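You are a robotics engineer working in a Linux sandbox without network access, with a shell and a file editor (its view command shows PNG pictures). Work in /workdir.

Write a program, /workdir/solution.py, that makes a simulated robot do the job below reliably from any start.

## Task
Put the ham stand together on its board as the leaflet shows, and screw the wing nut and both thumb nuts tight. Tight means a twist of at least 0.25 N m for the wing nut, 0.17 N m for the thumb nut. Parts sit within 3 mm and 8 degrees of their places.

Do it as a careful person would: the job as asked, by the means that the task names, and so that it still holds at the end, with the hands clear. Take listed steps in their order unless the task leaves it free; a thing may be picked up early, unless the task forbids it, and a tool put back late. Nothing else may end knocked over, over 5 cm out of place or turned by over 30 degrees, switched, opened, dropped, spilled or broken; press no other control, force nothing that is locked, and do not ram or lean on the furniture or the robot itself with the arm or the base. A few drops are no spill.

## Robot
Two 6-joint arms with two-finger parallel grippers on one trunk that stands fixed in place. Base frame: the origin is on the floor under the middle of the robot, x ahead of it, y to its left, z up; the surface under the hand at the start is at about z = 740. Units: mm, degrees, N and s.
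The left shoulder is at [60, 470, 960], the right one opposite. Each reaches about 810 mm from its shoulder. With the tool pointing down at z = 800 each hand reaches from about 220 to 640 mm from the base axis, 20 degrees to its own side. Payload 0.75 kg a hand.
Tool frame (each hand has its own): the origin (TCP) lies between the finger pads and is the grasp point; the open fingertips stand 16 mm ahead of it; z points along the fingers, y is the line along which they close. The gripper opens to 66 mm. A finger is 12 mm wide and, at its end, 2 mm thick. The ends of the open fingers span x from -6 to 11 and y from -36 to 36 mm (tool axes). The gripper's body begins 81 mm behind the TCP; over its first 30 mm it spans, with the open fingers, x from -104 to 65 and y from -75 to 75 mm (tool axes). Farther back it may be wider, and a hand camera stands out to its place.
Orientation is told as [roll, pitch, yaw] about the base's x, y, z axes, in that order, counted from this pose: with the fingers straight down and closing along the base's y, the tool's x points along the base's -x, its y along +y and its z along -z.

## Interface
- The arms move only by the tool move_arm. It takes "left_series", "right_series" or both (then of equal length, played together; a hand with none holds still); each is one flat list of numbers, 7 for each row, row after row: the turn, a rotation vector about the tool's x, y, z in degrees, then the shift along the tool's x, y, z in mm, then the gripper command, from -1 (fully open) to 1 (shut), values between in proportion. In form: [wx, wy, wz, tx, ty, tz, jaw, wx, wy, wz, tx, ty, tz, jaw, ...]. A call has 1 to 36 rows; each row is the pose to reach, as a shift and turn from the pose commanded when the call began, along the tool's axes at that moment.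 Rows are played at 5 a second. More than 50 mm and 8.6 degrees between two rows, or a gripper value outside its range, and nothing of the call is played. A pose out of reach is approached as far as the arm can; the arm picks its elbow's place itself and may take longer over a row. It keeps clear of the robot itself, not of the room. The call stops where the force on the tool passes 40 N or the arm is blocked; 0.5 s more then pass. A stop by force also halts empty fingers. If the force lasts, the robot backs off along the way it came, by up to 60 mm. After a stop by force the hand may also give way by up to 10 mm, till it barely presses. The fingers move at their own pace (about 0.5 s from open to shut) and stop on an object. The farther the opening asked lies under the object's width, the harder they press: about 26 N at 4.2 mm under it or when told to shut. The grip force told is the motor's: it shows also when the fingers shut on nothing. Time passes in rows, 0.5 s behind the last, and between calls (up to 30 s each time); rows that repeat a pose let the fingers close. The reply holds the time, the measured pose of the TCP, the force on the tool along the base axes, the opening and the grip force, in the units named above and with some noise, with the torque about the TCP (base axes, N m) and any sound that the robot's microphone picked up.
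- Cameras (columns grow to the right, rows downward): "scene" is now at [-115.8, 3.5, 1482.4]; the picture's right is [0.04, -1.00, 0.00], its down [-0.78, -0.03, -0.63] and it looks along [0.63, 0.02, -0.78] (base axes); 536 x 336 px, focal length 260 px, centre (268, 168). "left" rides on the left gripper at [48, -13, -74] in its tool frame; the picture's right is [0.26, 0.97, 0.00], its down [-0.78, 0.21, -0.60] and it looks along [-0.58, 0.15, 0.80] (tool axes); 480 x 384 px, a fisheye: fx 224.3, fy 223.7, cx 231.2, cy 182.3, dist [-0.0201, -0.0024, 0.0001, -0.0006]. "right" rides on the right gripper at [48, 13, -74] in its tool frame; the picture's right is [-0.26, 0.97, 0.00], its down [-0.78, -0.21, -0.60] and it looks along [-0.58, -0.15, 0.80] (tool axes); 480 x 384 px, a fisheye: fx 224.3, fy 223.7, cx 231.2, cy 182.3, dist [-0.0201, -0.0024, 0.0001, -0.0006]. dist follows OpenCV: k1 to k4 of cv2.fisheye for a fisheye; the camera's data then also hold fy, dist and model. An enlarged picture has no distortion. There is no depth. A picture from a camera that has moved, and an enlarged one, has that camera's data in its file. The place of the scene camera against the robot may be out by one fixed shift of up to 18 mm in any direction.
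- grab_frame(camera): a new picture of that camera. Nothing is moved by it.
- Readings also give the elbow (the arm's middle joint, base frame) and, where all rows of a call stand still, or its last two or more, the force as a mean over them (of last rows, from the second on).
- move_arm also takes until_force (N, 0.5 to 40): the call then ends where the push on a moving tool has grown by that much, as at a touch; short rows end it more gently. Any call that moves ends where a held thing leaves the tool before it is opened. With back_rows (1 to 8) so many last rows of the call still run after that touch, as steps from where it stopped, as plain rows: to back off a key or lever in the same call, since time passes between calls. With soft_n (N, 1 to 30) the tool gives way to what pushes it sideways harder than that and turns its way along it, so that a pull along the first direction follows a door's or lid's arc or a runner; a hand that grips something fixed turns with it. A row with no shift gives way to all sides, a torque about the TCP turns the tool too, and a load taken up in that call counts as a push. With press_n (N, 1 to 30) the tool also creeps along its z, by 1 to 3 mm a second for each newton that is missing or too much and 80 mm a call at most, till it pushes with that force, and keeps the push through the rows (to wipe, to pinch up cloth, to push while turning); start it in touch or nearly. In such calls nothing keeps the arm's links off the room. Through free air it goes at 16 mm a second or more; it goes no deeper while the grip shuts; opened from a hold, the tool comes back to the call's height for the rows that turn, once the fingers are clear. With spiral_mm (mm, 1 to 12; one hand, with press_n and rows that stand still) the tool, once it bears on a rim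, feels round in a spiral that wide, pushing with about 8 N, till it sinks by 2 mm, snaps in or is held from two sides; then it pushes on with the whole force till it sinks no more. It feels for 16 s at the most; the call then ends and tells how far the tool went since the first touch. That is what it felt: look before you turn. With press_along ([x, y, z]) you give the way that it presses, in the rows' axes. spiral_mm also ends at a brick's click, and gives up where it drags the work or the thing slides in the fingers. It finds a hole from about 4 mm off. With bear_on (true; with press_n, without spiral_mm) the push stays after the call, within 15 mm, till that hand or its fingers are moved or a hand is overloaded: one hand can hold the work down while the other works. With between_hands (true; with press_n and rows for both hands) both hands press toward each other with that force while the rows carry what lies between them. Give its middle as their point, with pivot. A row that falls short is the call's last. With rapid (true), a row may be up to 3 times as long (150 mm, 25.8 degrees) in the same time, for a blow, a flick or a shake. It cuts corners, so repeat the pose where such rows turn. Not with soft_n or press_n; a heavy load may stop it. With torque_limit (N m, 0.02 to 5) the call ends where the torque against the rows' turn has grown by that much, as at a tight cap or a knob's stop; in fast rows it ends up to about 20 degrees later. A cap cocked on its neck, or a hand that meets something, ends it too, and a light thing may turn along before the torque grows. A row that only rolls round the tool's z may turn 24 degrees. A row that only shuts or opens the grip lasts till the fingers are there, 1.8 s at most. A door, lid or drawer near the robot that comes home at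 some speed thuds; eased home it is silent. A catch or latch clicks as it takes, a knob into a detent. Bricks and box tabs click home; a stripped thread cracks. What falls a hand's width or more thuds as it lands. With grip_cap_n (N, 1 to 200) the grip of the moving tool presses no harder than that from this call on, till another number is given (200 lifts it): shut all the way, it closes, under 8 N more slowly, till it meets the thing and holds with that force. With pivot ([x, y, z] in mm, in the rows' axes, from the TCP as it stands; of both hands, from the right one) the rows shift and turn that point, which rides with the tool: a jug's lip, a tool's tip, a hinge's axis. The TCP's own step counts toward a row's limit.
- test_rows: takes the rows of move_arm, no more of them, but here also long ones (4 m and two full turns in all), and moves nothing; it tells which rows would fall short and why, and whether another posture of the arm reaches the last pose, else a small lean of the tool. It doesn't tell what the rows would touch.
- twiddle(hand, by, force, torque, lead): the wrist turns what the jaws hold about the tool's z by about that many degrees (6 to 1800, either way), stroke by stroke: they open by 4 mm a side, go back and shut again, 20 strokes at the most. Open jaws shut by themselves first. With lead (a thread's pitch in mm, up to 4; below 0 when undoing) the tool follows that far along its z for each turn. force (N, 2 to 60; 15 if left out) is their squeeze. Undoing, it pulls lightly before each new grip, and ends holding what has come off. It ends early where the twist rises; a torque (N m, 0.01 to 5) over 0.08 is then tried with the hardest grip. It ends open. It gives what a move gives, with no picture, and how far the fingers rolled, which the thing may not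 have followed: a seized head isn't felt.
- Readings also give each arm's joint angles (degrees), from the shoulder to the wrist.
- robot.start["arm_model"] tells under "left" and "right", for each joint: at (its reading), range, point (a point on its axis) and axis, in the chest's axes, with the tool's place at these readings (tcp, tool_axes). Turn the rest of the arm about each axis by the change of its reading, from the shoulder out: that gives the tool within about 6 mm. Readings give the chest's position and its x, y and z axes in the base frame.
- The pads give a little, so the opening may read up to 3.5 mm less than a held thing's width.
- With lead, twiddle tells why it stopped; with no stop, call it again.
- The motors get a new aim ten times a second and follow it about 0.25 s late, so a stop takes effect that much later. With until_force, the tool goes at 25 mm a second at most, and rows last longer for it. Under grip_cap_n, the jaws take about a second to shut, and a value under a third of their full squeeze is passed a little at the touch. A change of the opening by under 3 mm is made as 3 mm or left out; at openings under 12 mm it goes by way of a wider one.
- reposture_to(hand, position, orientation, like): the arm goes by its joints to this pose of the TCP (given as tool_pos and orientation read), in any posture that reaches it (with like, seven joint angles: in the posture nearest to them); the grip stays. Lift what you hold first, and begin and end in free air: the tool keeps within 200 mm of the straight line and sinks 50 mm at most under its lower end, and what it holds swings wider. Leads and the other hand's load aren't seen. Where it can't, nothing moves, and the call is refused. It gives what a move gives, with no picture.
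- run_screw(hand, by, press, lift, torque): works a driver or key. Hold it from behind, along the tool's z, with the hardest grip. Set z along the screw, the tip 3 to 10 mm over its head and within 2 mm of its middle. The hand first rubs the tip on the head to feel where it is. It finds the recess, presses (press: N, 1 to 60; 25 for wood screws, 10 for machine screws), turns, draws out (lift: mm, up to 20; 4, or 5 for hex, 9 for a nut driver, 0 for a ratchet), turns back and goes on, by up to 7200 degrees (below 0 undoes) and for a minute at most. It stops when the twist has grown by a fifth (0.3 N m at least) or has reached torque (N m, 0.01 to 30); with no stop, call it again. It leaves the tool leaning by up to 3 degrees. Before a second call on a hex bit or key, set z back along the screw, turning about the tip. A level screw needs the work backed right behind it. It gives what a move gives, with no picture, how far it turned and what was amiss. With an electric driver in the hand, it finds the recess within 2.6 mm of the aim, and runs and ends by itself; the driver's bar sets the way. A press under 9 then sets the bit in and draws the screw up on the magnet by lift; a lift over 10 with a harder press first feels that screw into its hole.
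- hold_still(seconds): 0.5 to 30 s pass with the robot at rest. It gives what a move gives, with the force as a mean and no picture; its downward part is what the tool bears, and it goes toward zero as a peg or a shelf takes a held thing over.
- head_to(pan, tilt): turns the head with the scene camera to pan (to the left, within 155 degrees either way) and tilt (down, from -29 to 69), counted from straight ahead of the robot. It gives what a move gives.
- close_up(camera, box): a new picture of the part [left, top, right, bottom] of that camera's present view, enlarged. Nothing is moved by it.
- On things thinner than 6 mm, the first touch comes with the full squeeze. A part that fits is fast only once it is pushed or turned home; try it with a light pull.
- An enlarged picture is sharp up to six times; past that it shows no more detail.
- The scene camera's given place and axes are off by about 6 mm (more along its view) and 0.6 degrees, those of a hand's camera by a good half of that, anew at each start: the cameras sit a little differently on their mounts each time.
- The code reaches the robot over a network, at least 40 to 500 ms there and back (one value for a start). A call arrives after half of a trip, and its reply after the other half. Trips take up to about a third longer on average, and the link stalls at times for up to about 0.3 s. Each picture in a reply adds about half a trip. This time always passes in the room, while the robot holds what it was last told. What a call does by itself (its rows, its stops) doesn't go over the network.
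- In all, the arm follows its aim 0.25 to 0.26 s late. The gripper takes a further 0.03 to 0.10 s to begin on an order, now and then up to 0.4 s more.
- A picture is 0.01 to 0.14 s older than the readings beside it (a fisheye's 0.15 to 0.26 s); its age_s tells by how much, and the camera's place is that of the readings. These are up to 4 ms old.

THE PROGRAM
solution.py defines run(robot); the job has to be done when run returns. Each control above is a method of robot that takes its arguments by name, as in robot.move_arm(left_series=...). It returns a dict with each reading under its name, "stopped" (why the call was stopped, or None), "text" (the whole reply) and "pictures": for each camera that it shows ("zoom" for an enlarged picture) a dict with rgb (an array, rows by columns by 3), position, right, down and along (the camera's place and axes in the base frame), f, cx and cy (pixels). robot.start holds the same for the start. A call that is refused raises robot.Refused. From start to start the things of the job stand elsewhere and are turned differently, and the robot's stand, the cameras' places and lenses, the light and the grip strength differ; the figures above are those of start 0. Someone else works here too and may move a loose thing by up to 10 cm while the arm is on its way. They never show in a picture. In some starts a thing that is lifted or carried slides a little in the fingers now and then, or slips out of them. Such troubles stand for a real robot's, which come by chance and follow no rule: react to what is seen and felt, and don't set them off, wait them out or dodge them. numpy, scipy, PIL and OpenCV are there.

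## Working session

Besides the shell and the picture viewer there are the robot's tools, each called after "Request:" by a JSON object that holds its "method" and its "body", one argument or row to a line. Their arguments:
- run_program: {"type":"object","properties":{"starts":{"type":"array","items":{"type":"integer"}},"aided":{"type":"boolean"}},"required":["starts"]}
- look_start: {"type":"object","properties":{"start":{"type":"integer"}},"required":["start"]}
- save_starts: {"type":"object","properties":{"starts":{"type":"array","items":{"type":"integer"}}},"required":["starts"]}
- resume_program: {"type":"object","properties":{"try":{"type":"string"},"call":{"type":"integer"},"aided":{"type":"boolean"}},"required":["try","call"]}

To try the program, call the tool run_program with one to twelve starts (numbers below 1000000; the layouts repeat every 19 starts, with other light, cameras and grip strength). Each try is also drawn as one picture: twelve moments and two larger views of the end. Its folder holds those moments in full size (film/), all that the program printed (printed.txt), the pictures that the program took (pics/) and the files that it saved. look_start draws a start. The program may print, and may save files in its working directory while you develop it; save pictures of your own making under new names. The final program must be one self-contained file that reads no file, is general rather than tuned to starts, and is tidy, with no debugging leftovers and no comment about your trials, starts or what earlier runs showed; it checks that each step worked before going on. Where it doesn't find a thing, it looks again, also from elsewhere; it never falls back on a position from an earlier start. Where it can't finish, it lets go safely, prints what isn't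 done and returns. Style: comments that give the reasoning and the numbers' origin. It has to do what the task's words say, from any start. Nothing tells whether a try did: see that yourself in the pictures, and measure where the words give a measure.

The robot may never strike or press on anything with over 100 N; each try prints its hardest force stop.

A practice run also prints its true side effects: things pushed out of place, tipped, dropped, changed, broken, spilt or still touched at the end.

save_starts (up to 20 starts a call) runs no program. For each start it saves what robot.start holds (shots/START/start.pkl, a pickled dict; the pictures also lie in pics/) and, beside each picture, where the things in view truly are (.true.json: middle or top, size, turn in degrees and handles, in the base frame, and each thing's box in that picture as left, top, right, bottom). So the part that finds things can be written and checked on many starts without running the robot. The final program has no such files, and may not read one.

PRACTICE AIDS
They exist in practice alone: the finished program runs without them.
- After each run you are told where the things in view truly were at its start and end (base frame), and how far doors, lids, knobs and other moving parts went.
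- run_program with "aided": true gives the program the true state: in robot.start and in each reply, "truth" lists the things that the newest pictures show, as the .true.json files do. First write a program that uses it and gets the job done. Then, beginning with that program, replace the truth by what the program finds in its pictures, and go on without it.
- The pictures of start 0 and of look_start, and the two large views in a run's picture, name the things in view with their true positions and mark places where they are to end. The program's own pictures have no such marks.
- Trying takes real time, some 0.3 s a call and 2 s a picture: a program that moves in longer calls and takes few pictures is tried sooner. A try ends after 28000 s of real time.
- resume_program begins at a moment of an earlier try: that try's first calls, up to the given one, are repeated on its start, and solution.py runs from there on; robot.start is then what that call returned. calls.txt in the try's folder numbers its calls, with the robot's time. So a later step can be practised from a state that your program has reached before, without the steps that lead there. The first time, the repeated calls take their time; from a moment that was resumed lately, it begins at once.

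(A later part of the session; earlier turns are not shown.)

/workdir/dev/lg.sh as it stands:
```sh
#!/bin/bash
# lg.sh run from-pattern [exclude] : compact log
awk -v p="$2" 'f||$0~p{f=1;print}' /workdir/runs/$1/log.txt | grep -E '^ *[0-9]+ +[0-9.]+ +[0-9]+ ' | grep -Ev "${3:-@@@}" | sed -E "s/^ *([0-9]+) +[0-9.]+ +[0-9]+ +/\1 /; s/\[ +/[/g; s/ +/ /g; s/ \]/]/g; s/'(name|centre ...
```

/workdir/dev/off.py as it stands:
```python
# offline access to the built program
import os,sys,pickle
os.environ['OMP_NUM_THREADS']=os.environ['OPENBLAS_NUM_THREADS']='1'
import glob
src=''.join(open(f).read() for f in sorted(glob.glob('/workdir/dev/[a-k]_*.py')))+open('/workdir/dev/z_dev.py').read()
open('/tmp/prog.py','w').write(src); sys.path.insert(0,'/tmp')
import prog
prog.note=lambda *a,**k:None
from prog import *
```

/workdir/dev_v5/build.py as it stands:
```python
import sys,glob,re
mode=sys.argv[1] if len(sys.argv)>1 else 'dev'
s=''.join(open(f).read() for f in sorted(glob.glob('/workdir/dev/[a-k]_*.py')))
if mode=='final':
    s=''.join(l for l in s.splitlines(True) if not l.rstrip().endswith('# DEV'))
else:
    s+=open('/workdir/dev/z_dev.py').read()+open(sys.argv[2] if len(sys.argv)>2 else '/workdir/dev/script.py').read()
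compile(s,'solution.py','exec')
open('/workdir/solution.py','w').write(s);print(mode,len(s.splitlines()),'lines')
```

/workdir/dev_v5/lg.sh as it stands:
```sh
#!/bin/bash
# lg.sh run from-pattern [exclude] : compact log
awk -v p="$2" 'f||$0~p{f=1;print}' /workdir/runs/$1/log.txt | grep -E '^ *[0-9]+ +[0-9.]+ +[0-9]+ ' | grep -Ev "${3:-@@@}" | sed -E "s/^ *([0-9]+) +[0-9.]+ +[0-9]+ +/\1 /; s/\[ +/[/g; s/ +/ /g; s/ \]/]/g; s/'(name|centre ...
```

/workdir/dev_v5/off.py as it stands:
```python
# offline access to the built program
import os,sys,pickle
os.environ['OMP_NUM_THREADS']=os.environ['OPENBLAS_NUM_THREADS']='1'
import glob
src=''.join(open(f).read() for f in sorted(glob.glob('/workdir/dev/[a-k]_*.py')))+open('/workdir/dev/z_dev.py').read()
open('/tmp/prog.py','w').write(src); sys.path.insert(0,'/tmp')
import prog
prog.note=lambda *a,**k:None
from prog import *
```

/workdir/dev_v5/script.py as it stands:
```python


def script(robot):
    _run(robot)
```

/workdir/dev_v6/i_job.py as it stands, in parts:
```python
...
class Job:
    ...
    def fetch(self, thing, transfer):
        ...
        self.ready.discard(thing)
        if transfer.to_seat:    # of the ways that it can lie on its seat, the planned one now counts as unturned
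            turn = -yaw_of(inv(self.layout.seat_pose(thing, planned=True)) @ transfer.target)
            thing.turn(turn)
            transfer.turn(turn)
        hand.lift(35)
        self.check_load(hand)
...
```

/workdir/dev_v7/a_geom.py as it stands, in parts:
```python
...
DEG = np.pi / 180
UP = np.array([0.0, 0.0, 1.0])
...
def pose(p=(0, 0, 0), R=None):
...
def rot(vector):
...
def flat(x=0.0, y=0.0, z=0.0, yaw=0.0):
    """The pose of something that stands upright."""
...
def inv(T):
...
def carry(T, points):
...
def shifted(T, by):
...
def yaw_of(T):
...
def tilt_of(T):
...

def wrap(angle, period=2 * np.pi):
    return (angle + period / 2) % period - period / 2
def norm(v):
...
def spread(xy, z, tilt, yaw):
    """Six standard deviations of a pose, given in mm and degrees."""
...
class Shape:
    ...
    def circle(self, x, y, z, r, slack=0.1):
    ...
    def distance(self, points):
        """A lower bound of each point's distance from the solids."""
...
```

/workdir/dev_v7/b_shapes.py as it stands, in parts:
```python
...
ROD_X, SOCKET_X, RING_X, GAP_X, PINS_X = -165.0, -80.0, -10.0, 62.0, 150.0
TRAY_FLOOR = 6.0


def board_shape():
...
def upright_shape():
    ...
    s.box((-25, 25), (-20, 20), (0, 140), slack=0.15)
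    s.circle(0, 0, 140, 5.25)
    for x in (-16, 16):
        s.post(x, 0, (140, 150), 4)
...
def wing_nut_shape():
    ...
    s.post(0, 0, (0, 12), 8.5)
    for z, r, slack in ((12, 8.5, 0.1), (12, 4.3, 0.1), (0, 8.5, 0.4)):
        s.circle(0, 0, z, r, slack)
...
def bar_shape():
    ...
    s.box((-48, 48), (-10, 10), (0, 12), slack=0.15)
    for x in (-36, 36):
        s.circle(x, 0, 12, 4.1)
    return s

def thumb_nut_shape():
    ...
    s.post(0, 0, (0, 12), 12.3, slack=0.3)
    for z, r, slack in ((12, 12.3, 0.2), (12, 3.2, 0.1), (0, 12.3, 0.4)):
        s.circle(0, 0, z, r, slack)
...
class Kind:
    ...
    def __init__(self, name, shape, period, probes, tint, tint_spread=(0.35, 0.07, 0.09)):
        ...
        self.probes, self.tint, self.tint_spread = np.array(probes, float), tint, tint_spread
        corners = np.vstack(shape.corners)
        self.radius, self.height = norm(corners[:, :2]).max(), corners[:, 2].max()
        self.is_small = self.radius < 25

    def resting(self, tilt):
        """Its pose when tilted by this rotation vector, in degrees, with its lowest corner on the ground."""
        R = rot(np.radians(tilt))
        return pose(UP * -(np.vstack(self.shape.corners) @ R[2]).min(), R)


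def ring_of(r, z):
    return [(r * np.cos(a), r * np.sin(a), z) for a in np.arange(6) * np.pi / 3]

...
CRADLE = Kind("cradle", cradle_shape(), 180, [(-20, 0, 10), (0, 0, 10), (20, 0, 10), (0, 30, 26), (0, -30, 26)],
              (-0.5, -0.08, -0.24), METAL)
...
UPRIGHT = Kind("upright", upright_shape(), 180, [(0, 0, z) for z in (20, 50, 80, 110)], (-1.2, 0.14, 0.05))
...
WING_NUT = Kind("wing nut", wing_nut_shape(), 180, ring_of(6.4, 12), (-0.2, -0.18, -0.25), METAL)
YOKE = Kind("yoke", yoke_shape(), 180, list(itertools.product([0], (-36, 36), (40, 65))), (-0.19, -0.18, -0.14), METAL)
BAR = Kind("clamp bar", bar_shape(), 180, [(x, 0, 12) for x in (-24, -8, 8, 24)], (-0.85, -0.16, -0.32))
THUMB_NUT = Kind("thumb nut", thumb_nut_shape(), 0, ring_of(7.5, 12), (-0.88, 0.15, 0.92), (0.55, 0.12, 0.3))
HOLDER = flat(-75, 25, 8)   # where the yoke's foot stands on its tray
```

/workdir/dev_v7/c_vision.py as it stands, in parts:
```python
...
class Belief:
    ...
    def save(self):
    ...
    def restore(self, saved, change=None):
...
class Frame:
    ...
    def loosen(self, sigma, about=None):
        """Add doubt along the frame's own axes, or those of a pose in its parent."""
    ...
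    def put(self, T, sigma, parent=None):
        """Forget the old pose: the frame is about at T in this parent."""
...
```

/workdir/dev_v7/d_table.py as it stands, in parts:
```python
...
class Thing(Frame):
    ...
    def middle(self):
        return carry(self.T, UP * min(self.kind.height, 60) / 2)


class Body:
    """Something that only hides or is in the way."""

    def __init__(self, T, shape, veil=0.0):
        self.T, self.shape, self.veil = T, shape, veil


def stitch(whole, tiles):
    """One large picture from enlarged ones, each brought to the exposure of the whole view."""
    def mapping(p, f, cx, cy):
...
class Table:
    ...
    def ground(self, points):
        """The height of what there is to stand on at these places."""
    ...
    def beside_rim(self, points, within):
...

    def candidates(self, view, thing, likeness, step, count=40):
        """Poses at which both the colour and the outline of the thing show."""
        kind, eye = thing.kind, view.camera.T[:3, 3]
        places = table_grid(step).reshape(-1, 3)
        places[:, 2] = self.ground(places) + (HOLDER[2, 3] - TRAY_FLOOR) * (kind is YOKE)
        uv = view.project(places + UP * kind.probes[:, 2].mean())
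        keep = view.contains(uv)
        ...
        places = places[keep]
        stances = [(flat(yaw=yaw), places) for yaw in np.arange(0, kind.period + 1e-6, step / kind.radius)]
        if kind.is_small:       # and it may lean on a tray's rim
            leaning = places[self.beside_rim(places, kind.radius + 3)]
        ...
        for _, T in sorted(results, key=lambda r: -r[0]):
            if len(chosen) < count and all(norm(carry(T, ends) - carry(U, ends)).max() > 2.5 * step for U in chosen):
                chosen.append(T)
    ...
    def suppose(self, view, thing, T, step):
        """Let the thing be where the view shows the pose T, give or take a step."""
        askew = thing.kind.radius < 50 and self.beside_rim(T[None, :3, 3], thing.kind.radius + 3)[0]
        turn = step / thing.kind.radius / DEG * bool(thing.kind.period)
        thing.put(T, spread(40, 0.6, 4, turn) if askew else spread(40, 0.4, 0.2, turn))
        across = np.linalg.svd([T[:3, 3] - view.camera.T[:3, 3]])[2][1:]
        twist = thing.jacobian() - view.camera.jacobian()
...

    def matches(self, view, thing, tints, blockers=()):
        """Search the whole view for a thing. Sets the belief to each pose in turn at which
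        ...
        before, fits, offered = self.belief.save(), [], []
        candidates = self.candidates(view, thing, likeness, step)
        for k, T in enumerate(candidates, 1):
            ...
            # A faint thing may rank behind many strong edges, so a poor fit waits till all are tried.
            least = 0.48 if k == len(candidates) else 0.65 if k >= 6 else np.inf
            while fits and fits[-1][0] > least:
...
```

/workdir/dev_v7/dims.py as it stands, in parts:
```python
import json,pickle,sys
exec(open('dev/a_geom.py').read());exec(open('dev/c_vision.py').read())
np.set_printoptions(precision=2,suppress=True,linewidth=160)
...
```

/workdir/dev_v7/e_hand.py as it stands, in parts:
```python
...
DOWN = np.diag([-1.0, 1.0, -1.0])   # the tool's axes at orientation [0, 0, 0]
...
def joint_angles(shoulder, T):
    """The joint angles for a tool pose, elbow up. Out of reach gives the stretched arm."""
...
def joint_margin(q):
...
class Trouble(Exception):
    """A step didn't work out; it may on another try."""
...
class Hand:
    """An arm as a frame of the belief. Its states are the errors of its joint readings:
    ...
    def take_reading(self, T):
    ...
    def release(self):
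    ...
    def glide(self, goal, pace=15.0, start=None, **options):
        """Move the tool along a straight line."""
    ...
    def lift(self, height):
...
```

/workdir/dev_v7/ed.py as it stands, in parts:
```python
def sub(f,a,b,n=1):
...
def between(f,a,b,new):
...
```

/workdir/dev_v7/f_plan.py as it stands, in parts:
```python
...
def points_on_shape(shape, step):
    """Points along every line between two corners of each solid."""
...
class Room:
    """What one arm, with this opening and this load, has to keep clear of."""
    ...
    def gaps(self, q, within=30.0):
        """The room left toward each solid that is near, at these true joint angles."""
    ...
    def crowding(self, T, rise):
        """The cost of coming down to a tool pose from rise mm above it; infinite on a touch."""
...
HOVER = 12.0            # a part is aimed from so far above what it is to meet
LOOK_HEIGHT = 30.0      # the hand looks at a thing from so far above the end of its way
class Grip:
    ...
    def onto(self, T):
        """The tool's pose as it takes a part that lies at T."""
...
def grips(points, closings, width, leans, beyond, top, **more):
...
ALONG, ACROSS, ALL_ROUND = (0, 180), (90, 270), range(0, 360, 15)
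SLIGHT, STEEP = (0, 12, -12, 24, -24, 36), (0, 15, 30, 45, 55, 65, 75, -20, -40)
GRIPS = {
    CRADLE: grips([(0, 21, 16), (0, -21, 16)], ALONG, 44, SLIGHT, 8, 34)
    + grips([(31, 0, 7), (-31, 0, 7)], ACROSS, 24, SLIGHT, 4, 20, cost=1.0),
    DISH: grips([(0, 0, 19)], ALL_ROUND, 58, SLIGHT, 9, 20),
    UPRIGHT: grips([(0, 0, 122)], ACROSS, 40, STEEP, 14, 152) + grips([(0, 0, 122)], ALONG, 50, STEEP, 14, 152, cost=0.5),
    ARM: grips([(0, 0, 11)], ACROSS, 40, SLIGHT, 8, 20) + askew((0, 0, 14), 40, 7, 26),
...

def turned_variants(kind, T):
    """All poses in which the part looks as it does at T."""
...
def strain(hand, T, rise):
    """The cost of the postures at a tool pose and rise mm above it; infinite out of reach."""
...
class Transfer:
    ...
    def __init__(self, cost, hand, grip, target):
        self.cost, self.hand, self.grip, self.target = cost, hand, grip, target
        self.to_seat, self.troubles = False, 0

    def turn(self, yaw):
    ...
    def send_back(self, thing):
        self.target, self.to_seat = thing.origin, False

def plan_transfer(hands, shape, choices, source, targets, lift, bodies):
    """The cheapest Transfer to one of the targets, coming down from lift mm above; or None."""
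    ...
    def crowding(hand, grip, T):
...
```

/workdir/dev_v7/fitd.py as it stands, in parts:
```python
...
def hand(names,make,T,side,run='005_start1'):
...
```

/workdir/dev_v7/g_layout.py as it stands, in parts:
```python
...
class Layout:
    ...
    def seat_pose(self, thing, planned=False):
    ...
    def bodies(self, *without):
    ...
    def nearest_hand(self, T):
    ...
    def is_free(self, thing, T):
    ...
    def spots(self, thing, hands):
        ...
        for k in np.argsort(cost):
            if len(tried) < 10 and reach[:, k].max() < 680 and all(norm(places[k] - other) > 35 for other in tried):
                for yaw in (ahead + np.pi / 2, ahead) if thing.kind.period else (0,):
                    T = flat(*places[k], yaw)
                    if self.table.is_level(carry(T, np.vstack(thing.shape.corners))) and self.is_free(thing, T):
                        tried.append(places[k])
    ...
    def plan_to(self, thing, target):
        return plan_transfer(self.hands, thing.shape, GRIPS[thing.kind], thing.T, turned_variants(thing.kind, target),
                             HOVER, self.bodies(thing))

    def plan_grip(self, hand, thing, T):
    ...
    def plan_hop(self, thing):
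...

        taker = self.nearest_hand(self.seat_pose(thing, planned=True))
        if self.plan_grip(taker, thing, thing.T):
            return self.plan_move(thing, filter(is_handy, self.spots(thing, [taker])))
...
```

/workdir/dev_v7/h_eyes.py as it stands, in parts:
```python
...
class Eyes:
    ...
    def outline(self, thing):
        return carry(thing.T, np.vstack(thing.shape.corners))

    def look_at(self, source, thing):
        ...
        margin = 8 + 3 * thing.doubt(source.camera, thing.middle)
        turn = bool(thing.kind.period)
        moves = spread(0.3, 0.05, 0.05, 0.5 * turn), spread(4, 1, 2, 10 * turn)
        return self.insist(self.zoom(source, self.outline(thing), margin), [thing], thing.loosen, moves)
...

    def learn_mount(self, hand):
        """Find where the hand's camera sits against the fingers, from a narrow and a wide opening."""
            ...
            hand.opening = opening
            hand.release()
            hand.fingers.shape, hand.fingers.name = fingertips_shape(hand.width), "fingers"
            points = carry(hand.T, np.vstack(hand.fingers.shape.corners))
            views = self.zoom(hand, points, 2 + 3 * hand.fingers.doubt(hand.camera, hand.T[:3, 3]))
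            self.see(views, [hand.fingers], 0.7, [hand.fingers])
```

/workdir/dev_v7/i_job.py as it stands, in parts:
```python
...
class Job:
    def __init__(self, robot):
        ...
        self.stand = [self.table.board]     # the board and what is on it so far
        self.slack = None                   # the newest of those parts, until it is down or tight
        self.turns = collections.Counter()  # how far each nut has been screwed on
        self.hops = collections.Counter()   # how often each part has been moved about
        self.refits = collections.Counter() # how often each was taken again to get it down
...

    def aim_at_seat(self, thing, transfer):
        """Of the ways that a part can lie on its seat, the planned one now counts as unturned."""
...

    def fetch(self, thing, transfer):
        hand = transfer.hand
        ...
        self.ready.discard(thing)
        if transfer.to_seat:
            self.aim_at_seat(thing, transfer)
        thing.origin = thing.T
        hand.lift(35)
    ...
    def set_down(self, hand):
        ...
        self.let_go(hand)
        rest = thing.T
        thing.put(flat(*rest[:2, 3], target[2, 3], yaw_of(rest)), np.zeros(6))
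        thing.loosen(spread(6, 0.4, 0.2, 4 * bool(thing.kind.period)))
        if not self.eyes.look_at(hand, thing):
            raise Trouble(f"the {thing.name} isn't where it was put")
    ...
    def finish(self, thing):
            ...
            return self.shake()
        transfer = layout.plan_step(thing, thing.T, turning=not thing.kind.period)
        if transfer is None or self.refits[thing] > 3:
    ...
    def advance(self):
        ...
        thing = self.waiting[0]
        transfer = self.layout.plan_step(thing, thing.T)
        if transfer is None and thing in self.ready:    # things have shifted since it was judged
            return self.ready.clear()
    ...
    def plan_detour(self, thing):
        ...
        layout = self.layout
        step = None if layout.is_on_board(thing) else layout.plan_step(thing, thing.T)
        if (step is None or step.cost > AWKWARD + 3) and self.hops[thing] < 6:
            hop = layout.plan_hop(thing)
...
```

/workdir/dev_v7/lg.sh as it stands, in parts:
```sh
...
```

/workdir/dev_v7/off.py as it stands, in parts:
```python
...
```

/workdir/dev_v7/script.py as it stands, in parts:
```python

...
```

```bash
cd /workdir; W=170 dev/lg.sh 034_start103 'fetch dish' 'arrive' | head -42; grep -h "report" runs/034_*/log.txt | awk '{print $5,$NF}' | sort | awk '{a[$1]=a[$1]" "$2} END{for(k in a) print k,a[k]}'
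```

```text
163 fetch dish left lean 0 w 58 cost 1.60 [448. 326. 746.] to [354. 43. 770.]
163 travel right [250. -560. 1100.] via 0 18
165 travel left [447. 323. 819.] via 1 18
167 v87 left 0.98 dish:374:0.98 moved [1.72 0.11]
169 v88 left 0.98 dish:417:0.98 moved [0.73 0.21]
171 v89 left 0.96 dish:439:0.96 moved [0.43 0.13]
171 grasp dish miss [-1.14 1.05 -0.82] 0.34
172 width 56.70 of 58 32.70
174 v90 left 0.94 dish:354:0.94 moved [0.73 0.33]
174 in hand [2.4 0.5 24.6] 56.70
174 travel left [352. 43. 813.] via 1 18
177 v91 left 0.95 board:140:0.95 moved [2.7 0.24]
177 v92 scene 0.86 board:253:0.92 cradle:166:0.78 moved [1.13 0.11]
177 v93 left+scene 0.87 dish:226:0.89 dish:26:0.70 moved [0.11 0.31]
177 in hand [2.4 0.6 24.6] 56.70
177 line up dish [-0.03 -1.63 12.06] miss 3.30 doubt 0.34
181 v94 left 0.91 board:129:0.91 moved [0.37 0.02]
181 v95 scene 0.86 board:249:0.91 cradle:170:0.79 moved [0.16 0.03]
181 v96 left+scene 0.88 dish:225:0.89 dish:24:0.72 moved [0.05 0.1]
181 in hand [2.4 0.6 24.6] 56.70
181 line up dish [-0.24 -0.15 3.3] miss 0.35 doubt 0.31
182 entered dish [0.5 -0.1 2.8] of 6.50 5.90
184 v97 left 0.86 board:123:0.86 moved [0.56 0.06]
184 v98 scene 0.87 board:249:0.91 cradle:171:0.79 moved [0.13 0.02]
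184 v99 left+scene 0.87 dish:227:0.87 dish:26:0.88 moved [0.55 2.62]
184 in hand [2.9 0.6 24.8] 56.70
185 touch 5.58 0.07 15.00
187 v100 left 0.87 board:125:0.87 moved [0.21 0.01]
187 v101 scene 0.86 board:249:0.91 cradle:170:0.78 moved [0.12 0.01]
187 v102 left+scene 0.90 dish:229:0.90 dish:26:0.89 moved [0.15 0.34]
187 in hand [3. 0.6 24.7] 56.70
187 down dish [0.35 0.4 2.74] [2.82 -1.02 0.17] 15.00
191 v103 left 0.90 board:150:0.88 dish:240:0.92 moved [0.3 0.04]
191 v104 left 0.91 dish:239:0.91 moved [0.02 0.05]
192 v105 scene 0.88 board:273:0.92 cradle:170:0.78 dish:54:0.98 moved [0.11 0.01]
192 v106 scene 0.99 dish:55:0.99 moved [0.06 0.13]
192 fitted dish [0.43 0.69 2.69] [2.86 -1.15 0.22]
193 TRUTH board [357, 36, 844] -82.00
193 TRUTH hip cradle [149.2 -1.8 49.] 0.00 {0, [770, 808]}
193 TRUTH drip dish [-9.1 0.3 41.] 78.00 {3, [770, 793]}
193 checkpoint s3a 193
193 refit dish True 4.26 left 0
yoke  0.33 0.49 0.95 1.17 1.54 1.57 1.86 2.06 2.40 2.43 2.47 2.54
cradle  0.06 0.07 0.12 0.14 0.16 0.22 0.24 0.24 0.29 0.31 0.35 0.54
dish  0.26 0.30 0.32 0.35 0.35 0.36 0.37 0.40 0.43 0.46 0.86 90.12
upright  0.10 0.18 0.38 0.41 0.43 0.46 0.50 0.52 0.54 0.61 0.66 0.67
arm  0.21 0.23 0.27 0.32 0.37 0.39 0.40 0.41 0.44 0.44 0.47 1.53
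clamp  0.27 0.41 0.58 0.72 0.73 0.86 1.02 1.05 1.05 1.19 2.42
```

```bash
cd /workdir/dev; python3 - <<'EOF'
from ed import *
# --- shapes: undersides can show now
sub('b_shapes.py','''    s.circle(0, 0, 140, 5.25)
''','''    for z in (0, 140):
        s.circle(0, 0, z, 5.25)
''')
sub('b_shapes.py','''    for x in (-36, 36):
        s.circle(x, 0, 12, 4.1)
''','''    for x, z in itertools.product((-36, 36), (0, 12)):
        s.circle(x, 0, z, 4.1)
''')
sub('b_shapes.py','''((12, 12.3, 0.2), (12, 3.2, 0.1), (0, 12.3, 0.4))''','''((12, 12.3, 0.2), (12, 3.2, 0.1), (0, 12.3, 0.4), (0, 3.2, 0.1))''')
sub('b_shapes.py','''((12, 8.5, 0.1), (12, 4.3, 0.1), (0, 8.5, 0.4))''','''((12, 8.5, 0.1), (12, 4.3, 0.1), (0, 8.5, 0.4), (0, 4.3, 0.1))''')
sub('b_shapes.py','''        corners = np.vstack(shape.corners)
        self.radius, self.height = norm(corners[:, :2]).max(), corners[:, 2].max()
''','''        self.corners = np.vstack(shape.corners)
        self.radius, self.height = norm(self.corners[:, :2]).max(), self.corners[:, 2].max()
''')
between('b_shapes.py','''    def resting(self, tilt):''','''def ring_of''','''    def resting(self, tilt):
        """Its pose when tilted by this rotation vector, in degrees: its centre is over the
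        origin and its lowest corner on the ground."""
        R = rot(np.radians(tilt))
        return pose((*-R[:2, 2] * self.height / 2, -(self.corners @ R[2]).min()), R)


''')
sub('h_eyes.py','carry(thing.T, np.vstack(thing.shape.corners))','carry(thing.T, thing.kind.corners)')
sub('g_layout.py','carry(T, np.vstack(thing.shape.corners))','carry(T, thing.kind.corners)')
# --- table
sub('d_table.py','''        return carry(self.T, UP * min(self.kind.height, 60) / 2)
''','''        return carry(self.T, UP * min(self.kind.height, 60) / 2)

    @property
    def is_fallen(self):
        return tilt_of(self.T) > 35 * DEG

    def jostle(self, xy, z, tilt, yaw):
        """Add doubt, as in spread(), along level axes under its centre, however it lies."""
        half = UP * self.kind.height / 2
        about = pose(carry(self.value, half) - half * self.value[2, 2])
        self.loosen(spread(xy, z, tilt, yaw * bool(self.kind.period or self.is_fallen)), about)
''')
sub('d_table.py','''    def candidates(self, view, thing, likeness, step, count=40):
        """Poses at which both the colour and the outline of the thing show."""
''','''    def candidates(self, view, thing, likeness, step, falls):
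        """Up to 40 poses at which both the colour and the outline of the thing show.
        Near its last place it may also lie in one of the poses of falls."""
''')
sub('d_table.py','''        places[:, 2] = self.ground(places) + (HOLDER[2, 3] - TRAY_FLOOR) * (kind is YOKE)
''','''        places[:, 2] = self.ground(places)
''')
sub('d_table.py','''        stances = [(flat(yaw=yaw), places) for yaw in np.arange(0, kind.period + 1e-6, step / kind.radius)]
''','''        stances = [(flat(z=HOLDER_FLOOR * (kind is YOKE), yaw=yaw), places)
                   for yaw in np.arange(0, kind.period + 1e-6, step / kind.radius)]
        near = places[norm((places - thing.T[:3, 3])[:, :2]) < 170]
        stances += [(flat(yaw=yaw) @ T, near) for T in falls
                    for yaw in np.arange(0, 2 * np.pi, 1.3 * step / norm(carry(T, kind.corners)[:, :2]).max())]
''')
sub('d_table.py','len(chosen) < count and','len(chosen) < 40 and')
between('d_table.py','''        askew = thing.kind.radius < 50''','''        across =''','''        thing.put(T, np.zeros(6))
        askew = thing.kind.radius < 50 and self.beside_rim(T[None, :3, 3], thing.kind.radius + 3)[0]
        z, tilt = (1.5, 5) if thing.is_fallen else (0.6, 4) if askew else (0.4, 0.2)
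        thing.jostle(40, z, tilt, step / thing.kind.radius / DEG)
''')
sub('d_table.py','def matches(self, view, thing, tints, blockers=()):','def matches(self, view, thing, tints, blockers, falls):')
sub('d_table.py','self.candidates(view, thing, likeness, step)','self.candidates(view, thing, likeness, step, falls)')
sub('d_table.py','0.65 if k >= 6 else np.inf','0.65 if k >= (14 if falls else 6) else np.inf')
sub('b_shapes.py','''HOLDER = flat(-75, 25, 8)   # where the yoke's foot stands on its tray
''','')
sub('b_shapes.py','''TRAY_FLOOR = 6.0
''','''TRAY_FLOOR = 6.0
HOLDER_FLOOR = 2.0      # the yoke stands in a holder, so high over its tray's floor
''')
# --- plan
sub('f_plan.py','''def turned_variants(kind, T):''','''# A way to lie: the pose on the ground, the grips for it, and the pose in which it is set down.
Stance = collections.namedtuple("Stance", "T grips release")


def fallen(kind, tilt, points, closings, width, leans, beyond, left):
    """A part that has toppled by tilt, a rotation vector. It is taken at points in its own axes
    and turned back till only so many degrees are left, from where it tips upright by itself."""
    T = kind.resting(tilt)
    choices = grips(carry(T, points), closings, width, leans, beyond, carry(T, kind.corners)[:, 2].max())
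    for grip in choices:
        grip.pose = inv(T) @ grip.pose
    return Stance(T, choices, kind.resting(np.multiply(tilt, left / norm(tilt))))


# What slips out of the fingers may topple. It is taken near its centre of mass, or it would swing.
RIGHTING = (15, 25, 35, 45, -15, -25, -35, -45)
FALLS = collections.defaultdict(list, {
    CRADLE: [fallen(CRADLE, (46, 0, 0), [(0, 21, 16)], ALONG, 44, RIGHTING, 8, left=0)],
    UPRIGHT: [fallen(UPRIGHT, (90, 0, 0), [(0, 0, 74)], ALONG, 50, RIGHTING, 14, left=0),
              fallen(UPRIGHT, (0, 90, 0), [(0, 0, 74)], ACROSS, 40, RIGHTING, 14, left=0)],
    WING_NUT: [fallen(WING_NUT, (tilt, 0, 0), [(0, 0, 12.5)], ALONG, 41, RIGHTING, 5, left) for tilt, left in ((90, 25), (131, 40))],
    YOKE: [fallen(YOKE, (0, 92, 0), [(0, 36, 46), (0, -36, 46)], ACROSS, 11, RIGHTING, 5, left=0)],
    BAR: [fallen(BAR, (90, 0, 0), [(0, 5, 6)], ACROSS, 12, SLIGHT[:3], 4, left=45)],
    THUMB_NUT: [fallen(THUMB_NUT, (90, 0, 0), [(0, 7, 6)], ACROSS, 12, SLIGHT[:3], 5, left=45)],
})


def stance_of(kind, T):
    upright = Stance(np.eye(4), GRIPS[kind], np.eye(4))
    return max([upright] + FALLS[kind] * bool(tilt_of(T) > 35 * DEG), key=lambda stance: stance.T[2, :3] @ T[2, :3])


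def turned_variants(kind, T):''')
sub('g_layout.py','''        return plan_transfer(self.hands, thing.shape, GRIPS[thing.kind], thing.T, turned_variants(thing.kind, target),
                             HOVER, self.bodies(thing))
''','''        stance = stance_of(thing.kind, thing.T)
        targets = [T @ stance.release for T in turned_variants(thing.kind, target)]
        return plan_transfer(self.hands, thing.shape, stance.grips, thing.T, targets, HOVER, self.bodies(thing))
''')
sub('g_layout.py','''        taker = self.nearest_hand(self.seat_pose(thing, planned=True))
''','''        if thing.is_fallen:     # it is first stood up, close by
            return self.plan_move(thing, self.spots(thing, [self.nearest_hand(thing.T)]))
        taker = self.nearest_hand(self.seat_pose(thing, planned=True))
''')
# --- eyes
between('h_eyes.py','''        turn = bool(thing.kind.period)
        moves =''','''    def learn_mount''','''        moves = (0.3, 0.05, 0.05, 0.5), (4, 1, 2, 10)
        return self.insist(self.zoom(source, self.outline(thing), margin), [thing], lambda move: thing.jostle(*move), moves)

    def find(self, source, view, thing, tints):
        """Search a wide view for a thing. Of what looks like it there, a closer look picks the best."""
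        thing.found, best, kept = False, 0.0, self.belief.save()
        arm = [] if source is self else source.bodies()
        falls = [stance.T for stance in FALLS[thing.kind] if thing.origin is not None]
        for _ in itertools.islice(self.table.matches(view, thing, tints, arm, falls), 5):
            thing.jostle(0.7, 0.2, 0.3, 0)
            support = self.see(self.zoom(source, self.outline(thing), 12), [thing], blockers=self.blockers() + [thing])
            if support > best + 0.02:
                best, kept = support, self.belief.save()
            if best > (0.85 if falls else 0.7):
                break
        self.belief.restore(kept)
        thing.found = best > 0
        return thing.found

''')
# --- job
sub('i_job.py','''        hand.release()
        hand.lift(max(hand.transfer.grip.rise,''','''        hand.release()
        if abs(hand.T[2, 1]) > 0.5:     # one finger lies under the thing and would tip it over
            hand.glide(hand.T @ pose(UP * -20), 8.0)
        hand.lift(max(hand.transfer.grip.rise,''')
sub('i_job.py','''        rest = thing.T
        thing.put(flat(*rest[:2, 3], target[2, 3], yaw_of(rest)), np.zeros(6))
        thing.loosen(spread(6, 0.4, 0.2, 4 * bool(thing.kind.period)))
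''','''        rest = thing.T
        thing.put(flat(*rest[:2, 3], self.table.ground(rest[None, :3, 3])[0], yaw_of(rest)), np.zeros(6))
        thing.jostle(6, 0.4, 0.2, 4)
''')
sub('i_job.py','turning=not thing.kind.period)','turning=False)')
sub('i_job.py','''        self.slack = None
        self.aim_at_seat(thing, transfer)
''','''        self.slack = None
''')
between('i_job.py','''    def aim_at_seat(self''','''    def fetch(''','')
sub('i_job.py','''        if transfer.to_seat:
            self.aim_at_seat(thing, transfer)
''','''        if transfer.to_seat:    # of the ways that it can lie on its seat, the planned one now counts as unturned
            turn = -yaw_of(inv(self.layout.seat_pose(thing, planned=True)) @ transfer.target)
            thing.turn(turn)
            transfer.turn(turn)
''')
sub('i_job.py','''        step = None if layout.is_on_board(thing) else layout.plan_step(thing, thing.T)
''','''        step = None if thing.is_fallen or layout.is_on_board(thing) else layout.plan_step(thing, thing.T)
''')
sub('i_job.py','''        transfer = self.layout.plan_step(thing, thing.T)
        if transfer is None and''','''        transfer = None if thing.is_fallen else self.layout.plan_step(thing, thing.T)
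        if transfer is None and''')
EOF
grep -n "HOLDER" *.py | grep -v "^t[0-9]"; cat ed.py; grep -n "def plan_step" -A3 g_layout.py
```

```text
b_shapes.py:9:HOLDER_FLOOR = 2.0      # the yoke stands in a holder, so high over its tray's floor
d_table.py:129:        stances = [(flat(z=HOLDER_FLOOR * (kind is YOKE), yaw=yaw), places)
def sub(f,a,b,n=1):
    f='/workdir/dev/'+f; s=open(f).read(); assert a in s,(f,a); open(f,'w').write(s.replace(a,b) if n==0 else s.replace(a,b,n))
def between(f,a,b,new):
    f='/workdir/dev/'+f; s=open(f).read(); i=s.index(a); j=s.index(b,i) if b else len(s); open(f,'w').write(s[:i]+new+s[j:])
77:    def plan_step(self, thing, source, turning=True):
78-        """The Transfer of a part to its seat, in the room as it will be at its turn."""
79-        order = list(self.seats)
80-        earlier = order[:order.index(thing)]
```

```bash
cd /workdir/dev; python3 - <<'EOF'
from ed import *
sub('d_table.py','''    @property
    def is_fallen(self):
        return tilt_of(self.T) > 35 * DEG

''','')
sub('d_table.py','self.kind.period or self.is_fallen','self.kind.period or is_fallen(self.T)')
sub('d_table.py','if thing.is_fallen else','if is_fallen(T) else')
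sub('a_geom.py','''def wrap(''','''def is_fallen(T):
    return tilt_of(T) > 35 * DEG


def wrap(''')
sub('f_plan.py','''    upright = Stance(np.eye(4), GRIPS[kind], np.eye(4))
    return max([upright] + FALLS[kind] * bool(tilt_of(T) > 35 * DEG), key=lambda stance: stance.T[2, :3] @ T[2, :3])
''','''    if is_fallen(T) and FALLS[kind]:
        return max(FALLS[kind], key=lambda stance: stance.T[2, :3] @ T[2, :3])
    return Stance(np.eye(4), GRIPS[kind], np.eye(4))
''')
sub('g_layout.py','if thing.is_fallen: ','if is_fallen(thing.T): ')
sub('g_layout.py','''        order = list(self.seats)
''','''        if is_fallen(source):
            return None
        order = list(self.seats)
''')
sub('i_job.py','None if thing.is_fallen or layout.is_on_board','None if layout.is_on_board')
sub('i_job.py','None if thing.is_fallen else self.layout.plan_step','self.layout.plan_step')
EOF
cat > t33.py <<'EOF'
# planning for fallen parts
from t13 import *
res=collections.defaultdict(list)
for n in map(int,sys.argv[1:]):
    job,v=make(n);tb,L=job.table,job.layout;rng=np.random.default_rng(n)
    L.plan_board()
    if L.way: tb.board.value=L.way[-1]; L.way=[]
    for t in (tb.cradle,tb.upright,tb.wing_nut,tb.yoke,tb.bar,tb.nuts[0]):
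        T0=t.value
        for k,st in enumerate(FALLS[t.kind]):
            for _ in range(200):
                p=T0[:3,3]+rng.normal(0,35,3); p[2]=tb.ground(p[None])[0]
                T=flat(*p,rng.uniform(0,7))@st.T; pts=carry(T,points_on_shape(t.shape,8))+UP
                if np.ptp(tb.ground(pts))==0 and p[0]>tb.edge+40 and all(b.shape.distance(carry(inv(b.T),pts)).min()>0 for b in L.bodies(t)): break
            else: continue
            t.value=T;t0=time.time();tr=L.plan_hop(t);s='NONE'
            if tr:
                h,g=tr.hand,tr.grip;s=desc(tr)
                Hand.follow=lambda h,way:h.take_reading(chain(h.shoulder,way[-1])[-1]); Hand.lift=lambda h,d:h.take_reading(shifted(h.T,UP*d))
                try:
                    h.opening=h.width=g.opening;h.transfer=tr
                    job.travel(h,shifted(g.onto(t.T),UP*(g.rise+LOOK_HEIGHT)));h.take_reading(shifted(t.T@g.pose,UP*35))
                    t.put(inv(g.pose),np.zeros(6),h);h.held=t;h.width=g.width;h.shut=True
                    job.travel(h,shifted(tr.target,UP*35)@g.pose)
                except Trouble: s+='NOWAY'
                h.held=None;h.shut=False;h.take_reading(pose((250,560*h.sign,1100),DOWN))
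            t.put(T0,np.zeros(6)); res[t.name,k].append(f'{s}({time.time()-t0:.0f})')
for k,r in res.items(): print(*k,*r)
EOF
(python3 t33.py 0 1 2 3 4 > /tmp/a.txt 2>&1 &); sleep 1; time python3 t33.py 5 6 7 8 9 ; sleep 15; cat /tmp/a.txt
```

```text
cradle 0 NONE(0) r-15w44c6(0) r15w44c6(0) r-15w44c6(0) r45w44c6(0)
upright 0 NONE(0) l15w50c5(0) NONE(0) l15w50c3(0) NONE(0)
upright 1 l15w40nc9(0) NONE(0) l25w40c5(0)
wing nut 0 NONE(0) NONE(0) NONE(0) NONE(0) NONE(1)
wing nut 1 NONE(0) NONE(0) NONE(0) NONE(0) NONE(0)
yoke 0 r25w11c3(0) r25w11c7(1) r25w11c5(1) r35w11c5(0) r35w11c7(0)
clamp bar 0 r0w12nc5(0) r0w12nc5(0) r0w12nc4(0) r12w12nc5(0) r-12w12nc6(0)
thumb nut 0 r0w12c2(0) r0w12c5(1) r0w12c2(0) r0w12c2(0) r0w12c2(1)
cradle 0 r35w44c5(0) r35w44c5(1) r-15w44c6(0) r15w44c6(0) r-15w44c7(0)
wing nut 0 NONE(0) NONE(0) NONE(1) NONE(0) NONE(0)
wing nut 1 NONE(0) NONE(0) NONE(0) NONE(0) NONE(0)
yoke 0 r35w11c6(0) r35w11c7(1) r25w11c4(0) r25w11c6(1) r35w11c5(0)
clamp bar 0 r0w12nc4(0) NONE(0) r0w12nc4(0) r0w12nc4(0) r-12w12nc6(0)
thumb nut 0 r0w12c2(1) NONE(0) r0w12c3(1) r0w12c2(0) r0w12c2(0)
upright 0 NONE(0) l15w50c3(0) NONE(0)
upright 1 l15w40c3(0) l15w40c2(0) l15w40c3(0) NONE(0)
real	0m15.552s
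user	0m15.221s
sys	0m0.145s
```

```bash
cd /workdir/dev; python3 - <<'EOF'
from ed import *
sub('t33.py',"s='NONE'\n","""s='NONE'
            if not tr:
                ok=[g for g in st.grips if plan_transfer(job.hands,t.shape,[g],T,[T],HOVER,L.bodies(t))]
                s+=f"[src{sorted({g.lean for g in ok})},spots{len(list(L.spots(t,[L.nearest_hand(T)])))}]".replace(' ','')
""")
EOF
(python3 t33.py 0 1 2 3 4 > /tmp/a.txt 2>&1 &); sleep 1; python3 t33.py 5 6 7 8 9 | grep NONE; sleep 5; grep NONE /tmp/a.txt
```

```text
cradle 0 NONE[src[],spots11](0) r-15w44c6(0) r15w44c6(0) r-15w44c6(0) r45w44c6(0)
upright 0 NONE[src[],spots10](0) l15w50c5(0) NONE[src[],spots10](0) l15w50c3(0) NONE[src[-25,25,35],spots10](1)
upright 1 l15w40nc9(0) NONE[src[-25,-15],spots10](0) l25w40c5(0)
wing nut 0 NONE[src[-35,-25,15],spots11](1) NONE[src[],spots11](1) NONE[src[],spots10](0) NONE[src[-35,-25,-15,15,25],spots11](1) NONE[src[15],spots11](1)
wing nut 1 NONE[src[],spots11](1) NONE[src[],spots10](0) NONE[src[-35,15,25,35],spots10](1) NONE[src[-15],spots10](0) NONE[src[],spots11](1)
wing nut 0 NONE[src[],spots11](0) NONE[src[],spots11](0) NONE[src[-35,-25,-15,15,25,35],spots10](1) NONE[src[],spots11](1) NONE[src[],spots11](1)
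wing nut 1 NONE[src[],spots10](0) NONE[src[],spots10](0) NONE[src[-35,-25,-15,15,25],spots11](0) NONE[src[],spots11](1) NONE[src[],spots11](0)
clamp bar 0 r0w12nc4(0) NONE[src[],spots10](0) r0w12nc4(0) r0w12nc4(0) r-12w12nc6(0)
thumb nut 0 r0w12c2(1) NONE[src[],spots10](0) r0w12c3(1) r0w12c2(0) r0w12c2(0)
upright 0 NONE[src[-25,-15,15,25,35],spots11](1) l15w50c3(0) NONE[src[-25,-15,15,25,35],spots10](1)
upright 1 l15w40c3(0) l15w40c2(0) l15w40c3(0) NONE[src[-25,-15,15,25,35],spots10](1)
```

```bash
cd /workdir/dev; cat > t34.py <<'EOF'
from t13 import *
job,v=make(5);tb,L=job.table,job.layout
L.plan_board(); tb.board.value=L.way[-1]; L.way=[]
h=job.hands[0]
for t in (tb.wing_nut,tb.upright):
  for st in FALLS[t.kind]:
    print(t.name)
    for g in st.grips:
        if g.opening!=min(66,max(g.width+14,30)): continue
        out=[]
        for S in list(L.spots(t,[h]))[:5]:
            for T in turned_variants(t.kind,S)+turned_variants(t.kind,S@flat(yaw=np.pi/2)):
                T=T@st.release; tool=T@g.pose
                s=strain(h,tool,max(12,g.rise))
                c=Room(h,L.bodies(t)+[Body(T,t.shape)],g.opening).crowding(tool,g.rise+30)
                c0=Room(h,[],g.opening).crowding(tool,g.rise+30)
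                c1=Room(h,[Body(T,t.shape)],g.opening).crowding(tool,g.rise+30)
                out.append('r' if s==np.inf else 'g' if c0==np.inf else 's' if c1==np.inf else 'c' if c==np.inf else '+')
            out.append(' ')
        print(g.lean,'tilt',round(np.arccos(-tool[2,2])/DEG),''.join(out))
EOF
python3 t34.py
```

```text
wing nut
15 tilt 50 rrcc ccrr ccrc +crc cr+c 
25 tilt 40 rrc+ c+rr +crc +c+c c++c 
35 tilt 30 rrc+ c+rr +ccc +c+c c++c 
45 tilt 20 rccc cccr +crc +c+c c++c 
-15 tilt 80 rrgg rrrr rggr rrgr rgrr 
-25 tilt 90 rrrr rrrr rrrr rrgr rgrr 
-35 tilt 100 rrrr rrrr rrrr rrrr rrrr 
-45 tilt 110 rrrr rrrr rrrr rrrr rrrr 
15 tilt 80 rrgg rrrr gggr rggr rgrg 
25 tilt 90 rrrr rrrr grrr rgrr rrrg 
35 tilt 100 rrrr rrrr rrrr rrrr rrrr 
45 tilt 110 rrrr rrrr rrrr rrrr rrrr 
-15 tilt 50 rrgg ggrr gggg gggg gggg 
-25 tilt 40 crcc c+rr ccgc +c+c c++c 
-35 tilt 30 crc+ c+rc +cgc +c+c c++c 
-45 tilt 20 crc+ c+rc +crc +c+c c++c 
wing nut
15 tilt 76 rrgg ggrr rggr ggrr rrgg 
25 tilt 66 rrgg ggrr rggg ggrr rrgg 
35 tilt 56 rrcc ccrr ccrc +crc cr+c 
45 tilt 46 rrcc ccrr +crc +crc cr+c 
-15 tilt 106 rrrr rrrr rrrr rrrr rrrr 
-25 tilt 116 rrrr rrrr rrrr rrrr rrrr 
-35 tilt 126 rrrr rrrr rrrr rrrr rrrr 
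-45 tilt 136 rrrr rrrr rrrr rrrr rrrr 
15 tilt 106 rrrr rrrr rrrr rrrr rrrr 
25 tilt 116 rrrr rrrr rrrr rrrr rrrr 
35 tilt 126 rrrr rrrr rrrr rrrr rrrr 
45 tilt 136 rrrr rrrr rrrr rrrr rrrr 
-15 tilt 76 rrgg grrr gggr gggr rggg 
-25 tilt 66 rrgg ggrr gggg gggr rggg 
-35 tilt 56 rrgg ggrr gggg gggg gggg 
-45 tilt 46 crcc c+rr gggg gggg gggg 
upright
15 tilt 75 ++rr rr++ ++rr rr++ ++rr 
25 tilt 65 ++rr rr++ ++rr rr++ ++rr 
35 tilt 55 ++rr rr++ ++rr rr++ ++++ 
45 tilt 45 ++rr rr++ ++rr rr++ ++++ 
-15 tilt 105 rrrr rrrr rrrr rrrr rgrr 
-25 tilt 115 rrrr rrrr rrrr rrrr rrrr 
-35 tilt 125 rrrr rrrr rrrr rrrr rrrr 
-45 tilt 135 rrrr rrrr rrrr rrrr rrrr 
15 tilt 105 rrrr rrrr rrrr rrrr rggr 
25 tilt 115 rrrr rrrr rrrr rrrr rrrr 
35 tilt 125 rrrr rrrr rrrr rrrr rrrr 
45 tilt 135 rrrr rrrr rrrr rrrr rrrr 
-15 tilt 75 ggrr rrgg ggrr rrgg gggr 
-25 tilt 65 +crr rr+c +crr rr+c +c+r 
-35 tilt 55 ++rr rr++ ++rr rr++ +++c 
-45 tilt 45 ssrs srss ssrs srss ssss 
upright
15 tilt 75 rr++ ++rr rr++ ++rr rr++ 
25 tilt 65 rr++ ++rr rr++ ++rr rr++ 
35 tilt 55 rr++ ++rr rr++ ++rr ++++ 
45 tilt 45 rr++ ++rr rr++ ++rr ++++ 
-15 tilt 105 rrrr rrrr rrrr rrrr rrgr 
-25 tilt 115 rrrr rrrr rrrr rrrr rrrr 
-35 tilt 125 rrrr rrrr rrrr rrrr rrrr 
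-45 tilt 135 rrrr rrrr rrrr rrrr rrrr 
15 tilt 105 rrrr rrrr rrrr rrrr grgr 
25 tilt 115 rrrr rrrr rrrr rrrr rrrr 
35 tilt 125 rrrr rrrr rrrr rrrr rrrr 
45 tilt 135 rrrr rrrr rrrr rrrr rrrr 
-15 tilt 75 rrgg ggrr rrgg ggrr grgg 
-25 tilt 65 rrc+ +crr rrc+ +crr +rc+ 
-35 tilt 55 rr++ ++rr rr++ ++rr +c++ 
-45 tilt 45 rsss ssrs rsss ssrs ssss 
```

```bash
cd /workdir/dev; python3 - <<'EOF'
from ed import *
sub('f_plan.py','RIGHTING = (15, 25, 35, 45, -15, -25, -35, -45)','RIGHTING = (0, 12, -12, 24, -24, 34, -34, 44, -44)')
sub('f_plan.py','''        self.cost, self.hand, self.grip, self.target = cost, hand, grip, target
''','''        self.cost, self.hand, self.grip, self.target = cost, hand, grip, target
        self.rest = target      # how the thing will lie once it is let go
''')
sub('f_plan.py','''        self.target, self.to_seat = thing.origin, False''','''        self.target, self.rest, self.to_seat = thing.origin, thing.origin, False''')
sub('f_plan.py','((90, 25), (131, 40))','((90, 25), (131, 80))')
sub('g_layout.py','''        return plan_transfer(self.hands, thing.shape, stance.grips, thing.T, targets, HOVER, self.bodies(thing))
''','''        transfer = plan_transfer(self.hands, thing.shape, stance.grips, thing.T, targets, HOVER, self.bodies(thing))
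        if transfer:
            transfer.rest = transfer.target @ inv(stance.release)
        return transfer
''')
sub('i_job.py','''        rest = thing.T
        thing.put(flat(*rest[:2, 3], self.table.ground(rest[None, :3, 3])[0], yaw_of(rest)), np.zeros(6))
''','''        thing.put(hand.transfer.rest, np.zeros(6))
''')
sub('g_layout.py','if len(tried) < 10 and reach','if len(tried) < (24 if is_fallen(thing.T) else 10) and reach')
sub('t33.py','''        T0=t.value
''','''        T0=t.value
        for e in list(L.seats)[:min(5,list(L.seats).index(t))]: e.put(L.seat_pose(e,planned=True),np.zeros(6))
''')
sub('t33.py','.min()>0 for b in L.bodies(t))','.min()>(0 if b in tb.trays else 8) for b in L.bodies(t))')
EOF
(python3 t33.py 0 1 2 3 4 10 11 > /tmp/a.txt 2>&1 &); sleep 1; python3 t33.py 5 6 7 8 9 12 13; sleep 12; cat /tmp/a.txt
```

```text
cradle 0 NONE[src[],spots15](0) r0w44c4(0) r0w44c4(0) r0w44c4(0) r0w44c3(0) r0w44c4(0) r-12w44c5(1)
upright 0 NONE[src[],spots24](1) l12w50c4(0) l24w50c3(0) l12w50c3(0) l0w50c2(0)
upright 1 l12w40nc9(0) l24w40c2(0) NONE[src[],spots25](1) l12w40c2(0)
wing nut 0 l12w41c5(0) NONE[src[-34,-12,0,12],spots24](1) NONE[src[-12,0,12],spots24](1) l12w41c4(0) NONE[src[-44,-34,-24,-12,0,12,24,34],spots24](2) l24w41c7(0) l-24w41c6(0)
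wing nut 1 NONE[src[-44,-34,-24,-12,0,12,24,34],spots24](2) l12w41c4(0) l0w41c5(0) l0w41c4(0) l0w41c4(0) l12w41c5(1) l0w41c4(0)
yoke 0 r24w11c4(0) r34w11c4(0) r34w11c4(0) r34w11c4(0) r34w11c6(0) r34w11c4(0) r34w11c4(0)
clamp bar 0 r0w12nc4(0) r0w12nc5(0) r0w12nc5(0) r0w12nc4(1) r12w12nc5(0) NONE[src[],spots24](1) r0w12nc5(0)
thumb nut 0 r0w12c2(0) r0w12c4(0) r0w12c2(0) r0w12c2(0) r0w12c4(1) r0w12c2(1) r0w12c2(1)
cradle 0 r-12w44c5(0) r34w44c5(1) r-12w44c5(0) r0w44c4(0) r-12w44c6(0) r0w44c3(1) r0w44c3(0)
wing nut 0 l12w41c4(0) NONE[src[-12,0],spots25](1) l12w41c4(0) l12w41c4(0) l12w41c4(0) l12w41c4(0) l12w41c4(0)
wing nut 1 l0w41c4(0) l0w41c5(0) l0w41c7(0) l0w41c4(0) l0w41c4(0) l0w41c5(0) l12w41c5(0)
yoke 0 r24w11c4(0) r24w11c5(1) r34w11c4(0) r34w11c4(0) NONE[src[-24,-12,0,12,24],spots25](1) r34w11c4(0) NONE[src[-12,0,12,24,34],spots24](1)
clamp bar 0 NONE[src[],spots17](0) r12w12nc5(0) r0w12nc4(0) r0w12nc4(0) r-12w12nc6(0) r0w12nc4(0) r0w12nc4(0)
thumb nut 0 r0w12c2(0) r0w12c3(1) r0w12c2(0) r0w12c2(0) r0w12c2(0) r0w12c2(0) r0w12c2(1)
upright 1 l12w40c3(0) l12w40c2(0) l24w40c2(0) l12w40c2(0)
upright 0 l24w50c3(0) NONE[src[],spots24](1) l12w50c4(1)
```

```bash
cd /workdir/dev; cat > s_fall.py <<'EOF'


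def true_of(job, thing):
    ts = [t for t in job.robot.grab_frame(camera="scene").get("truth") or [] if thing.name in t["name"] and "tray" not in t["name"]]
    t = min(ts, key=lambda t: norm(thing.T[:3, 3] - t["centre"]), default=None)
    return (t["centre"], t.get("yaw"), t.get("tilt")) if t else None


def topple(job, thing, tilt, rng):
    L = job.layout
    hand = L.nearest_hand(thing.T)
    job.fetch(thing, L.plan_grip(hand, thing, thing.T))
    load = carry(thing.value, points_on_shape(thing.shape, 12))
    room = Room(hand, L.bodies(thing) + job.other(hand).bodies(), hand.opening, load)
    for z in range(10, 130, 6):
        for _ in range(80):
            p = thing.origin[:3, 3] + rng.normal(0, 55, 3)
            p[2] = job.table.ground(p[None])[0]
            T = flat(*p, rng.uniform(0, 7)) @ thing.kind.resting(np.multiply(tilt, rng.choice([-1, 1])))
            tool = shifted(T, UP * z) @ inv(thing.value)
            q = joint_angles(hand.shoulder, tool)
            if joint_margin(q) > 4 * DEG and p[0] > job.table.edge + 90 and abs(p[1]) < 520 and room.gaps(q).min() > 7 and L.is_free(thing, T):
                job.travel(hand, tool)
                hand.release()
                hand.glide(hand.T @ pose(UP * -30), 8.0)
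                hand.held = None
                job.lose(thing)
                return z
    job.set_down(hand)


def script(robot):
    job = Job(robot)
    rng = np.random.default_rng(int(abs(robot.start["left_tool_pos"][1]) * 10))
    for _ in range(12):
        try:
            if job.oriented and not job.layout.way:
                break
            job.advance()
        except Trouble as e:
            note("TROUBLE", e); job.recover()
    t = job.table
    for thing, tilt in ((t.bar, (80, 0, 0)), (t.yoke, (0, 60, 0)), (t.upright, [(70, 0, 0), (0, 70, 0)][rng.integers(2)]), (t.wing_nut, (85, 0, 0)),
                        (t.nuts[0], (85, 0, 0)), (t.cradle, (48, 0, 0))):
        try:
            z = topple(job, thing, tilt, rng)
        except (Trouble, AttributeError) as e:
            note("NO TOPPLE", thing.name, e, level=0); job.recover()
            for h in job.hands:
                if h.held: h.transfer.send_back(h.held); job.set_down(h)
            continue
        if z is None:
            note("NO ROOM", thing.name, level=0); continue
        troubled, events = True, []
        for attempt in range(4):
            try:
                if troubled:
                    job.recover()
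                    checkpoint(f"f{STATE.calls}", job)
                    events.append(f"true {true_of(job, thing)}")
                troubled = False
                held = [h for h in job.hands if h.held]
                if held:
                    job.set_down(held[0])
                if not thing.found:
                    events.append("search"); job.search(thing)
                events.append(f"seen {carry(thing.T, UP * thing.kind.height / 2).round()} {tilt_of(thing.T) / DEG:.0f}")
                if is_fallen(thing.T):
                    tr = job.layout.plan_hop(thing)
                    if tr is None:
                        job.eyes.look_at(job.draw_near(thing), thing)
                        raise Trouble("no plan")
                    job.fetch(thing, tr)
                    job.set_down(tr.hand)
                    events.append(f"righted {tr.grip.lean}")
                break
            except (Trouble, robot.Refused) as e:
                note("TROUBLE", e); events.append(f"T:{str(e)[:40]}"); troubled = True
        if troubled:
            job.recover()
        for h in job.hands:
            job.park(h)
        note("RESULT", thing.name, "z", z, " | ".join(events), "END", true_of(job, thing))
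EOF
cd ..; python3 dev/build.py dev dev/s_fall.py
```

```text
dev 2753 lines
```

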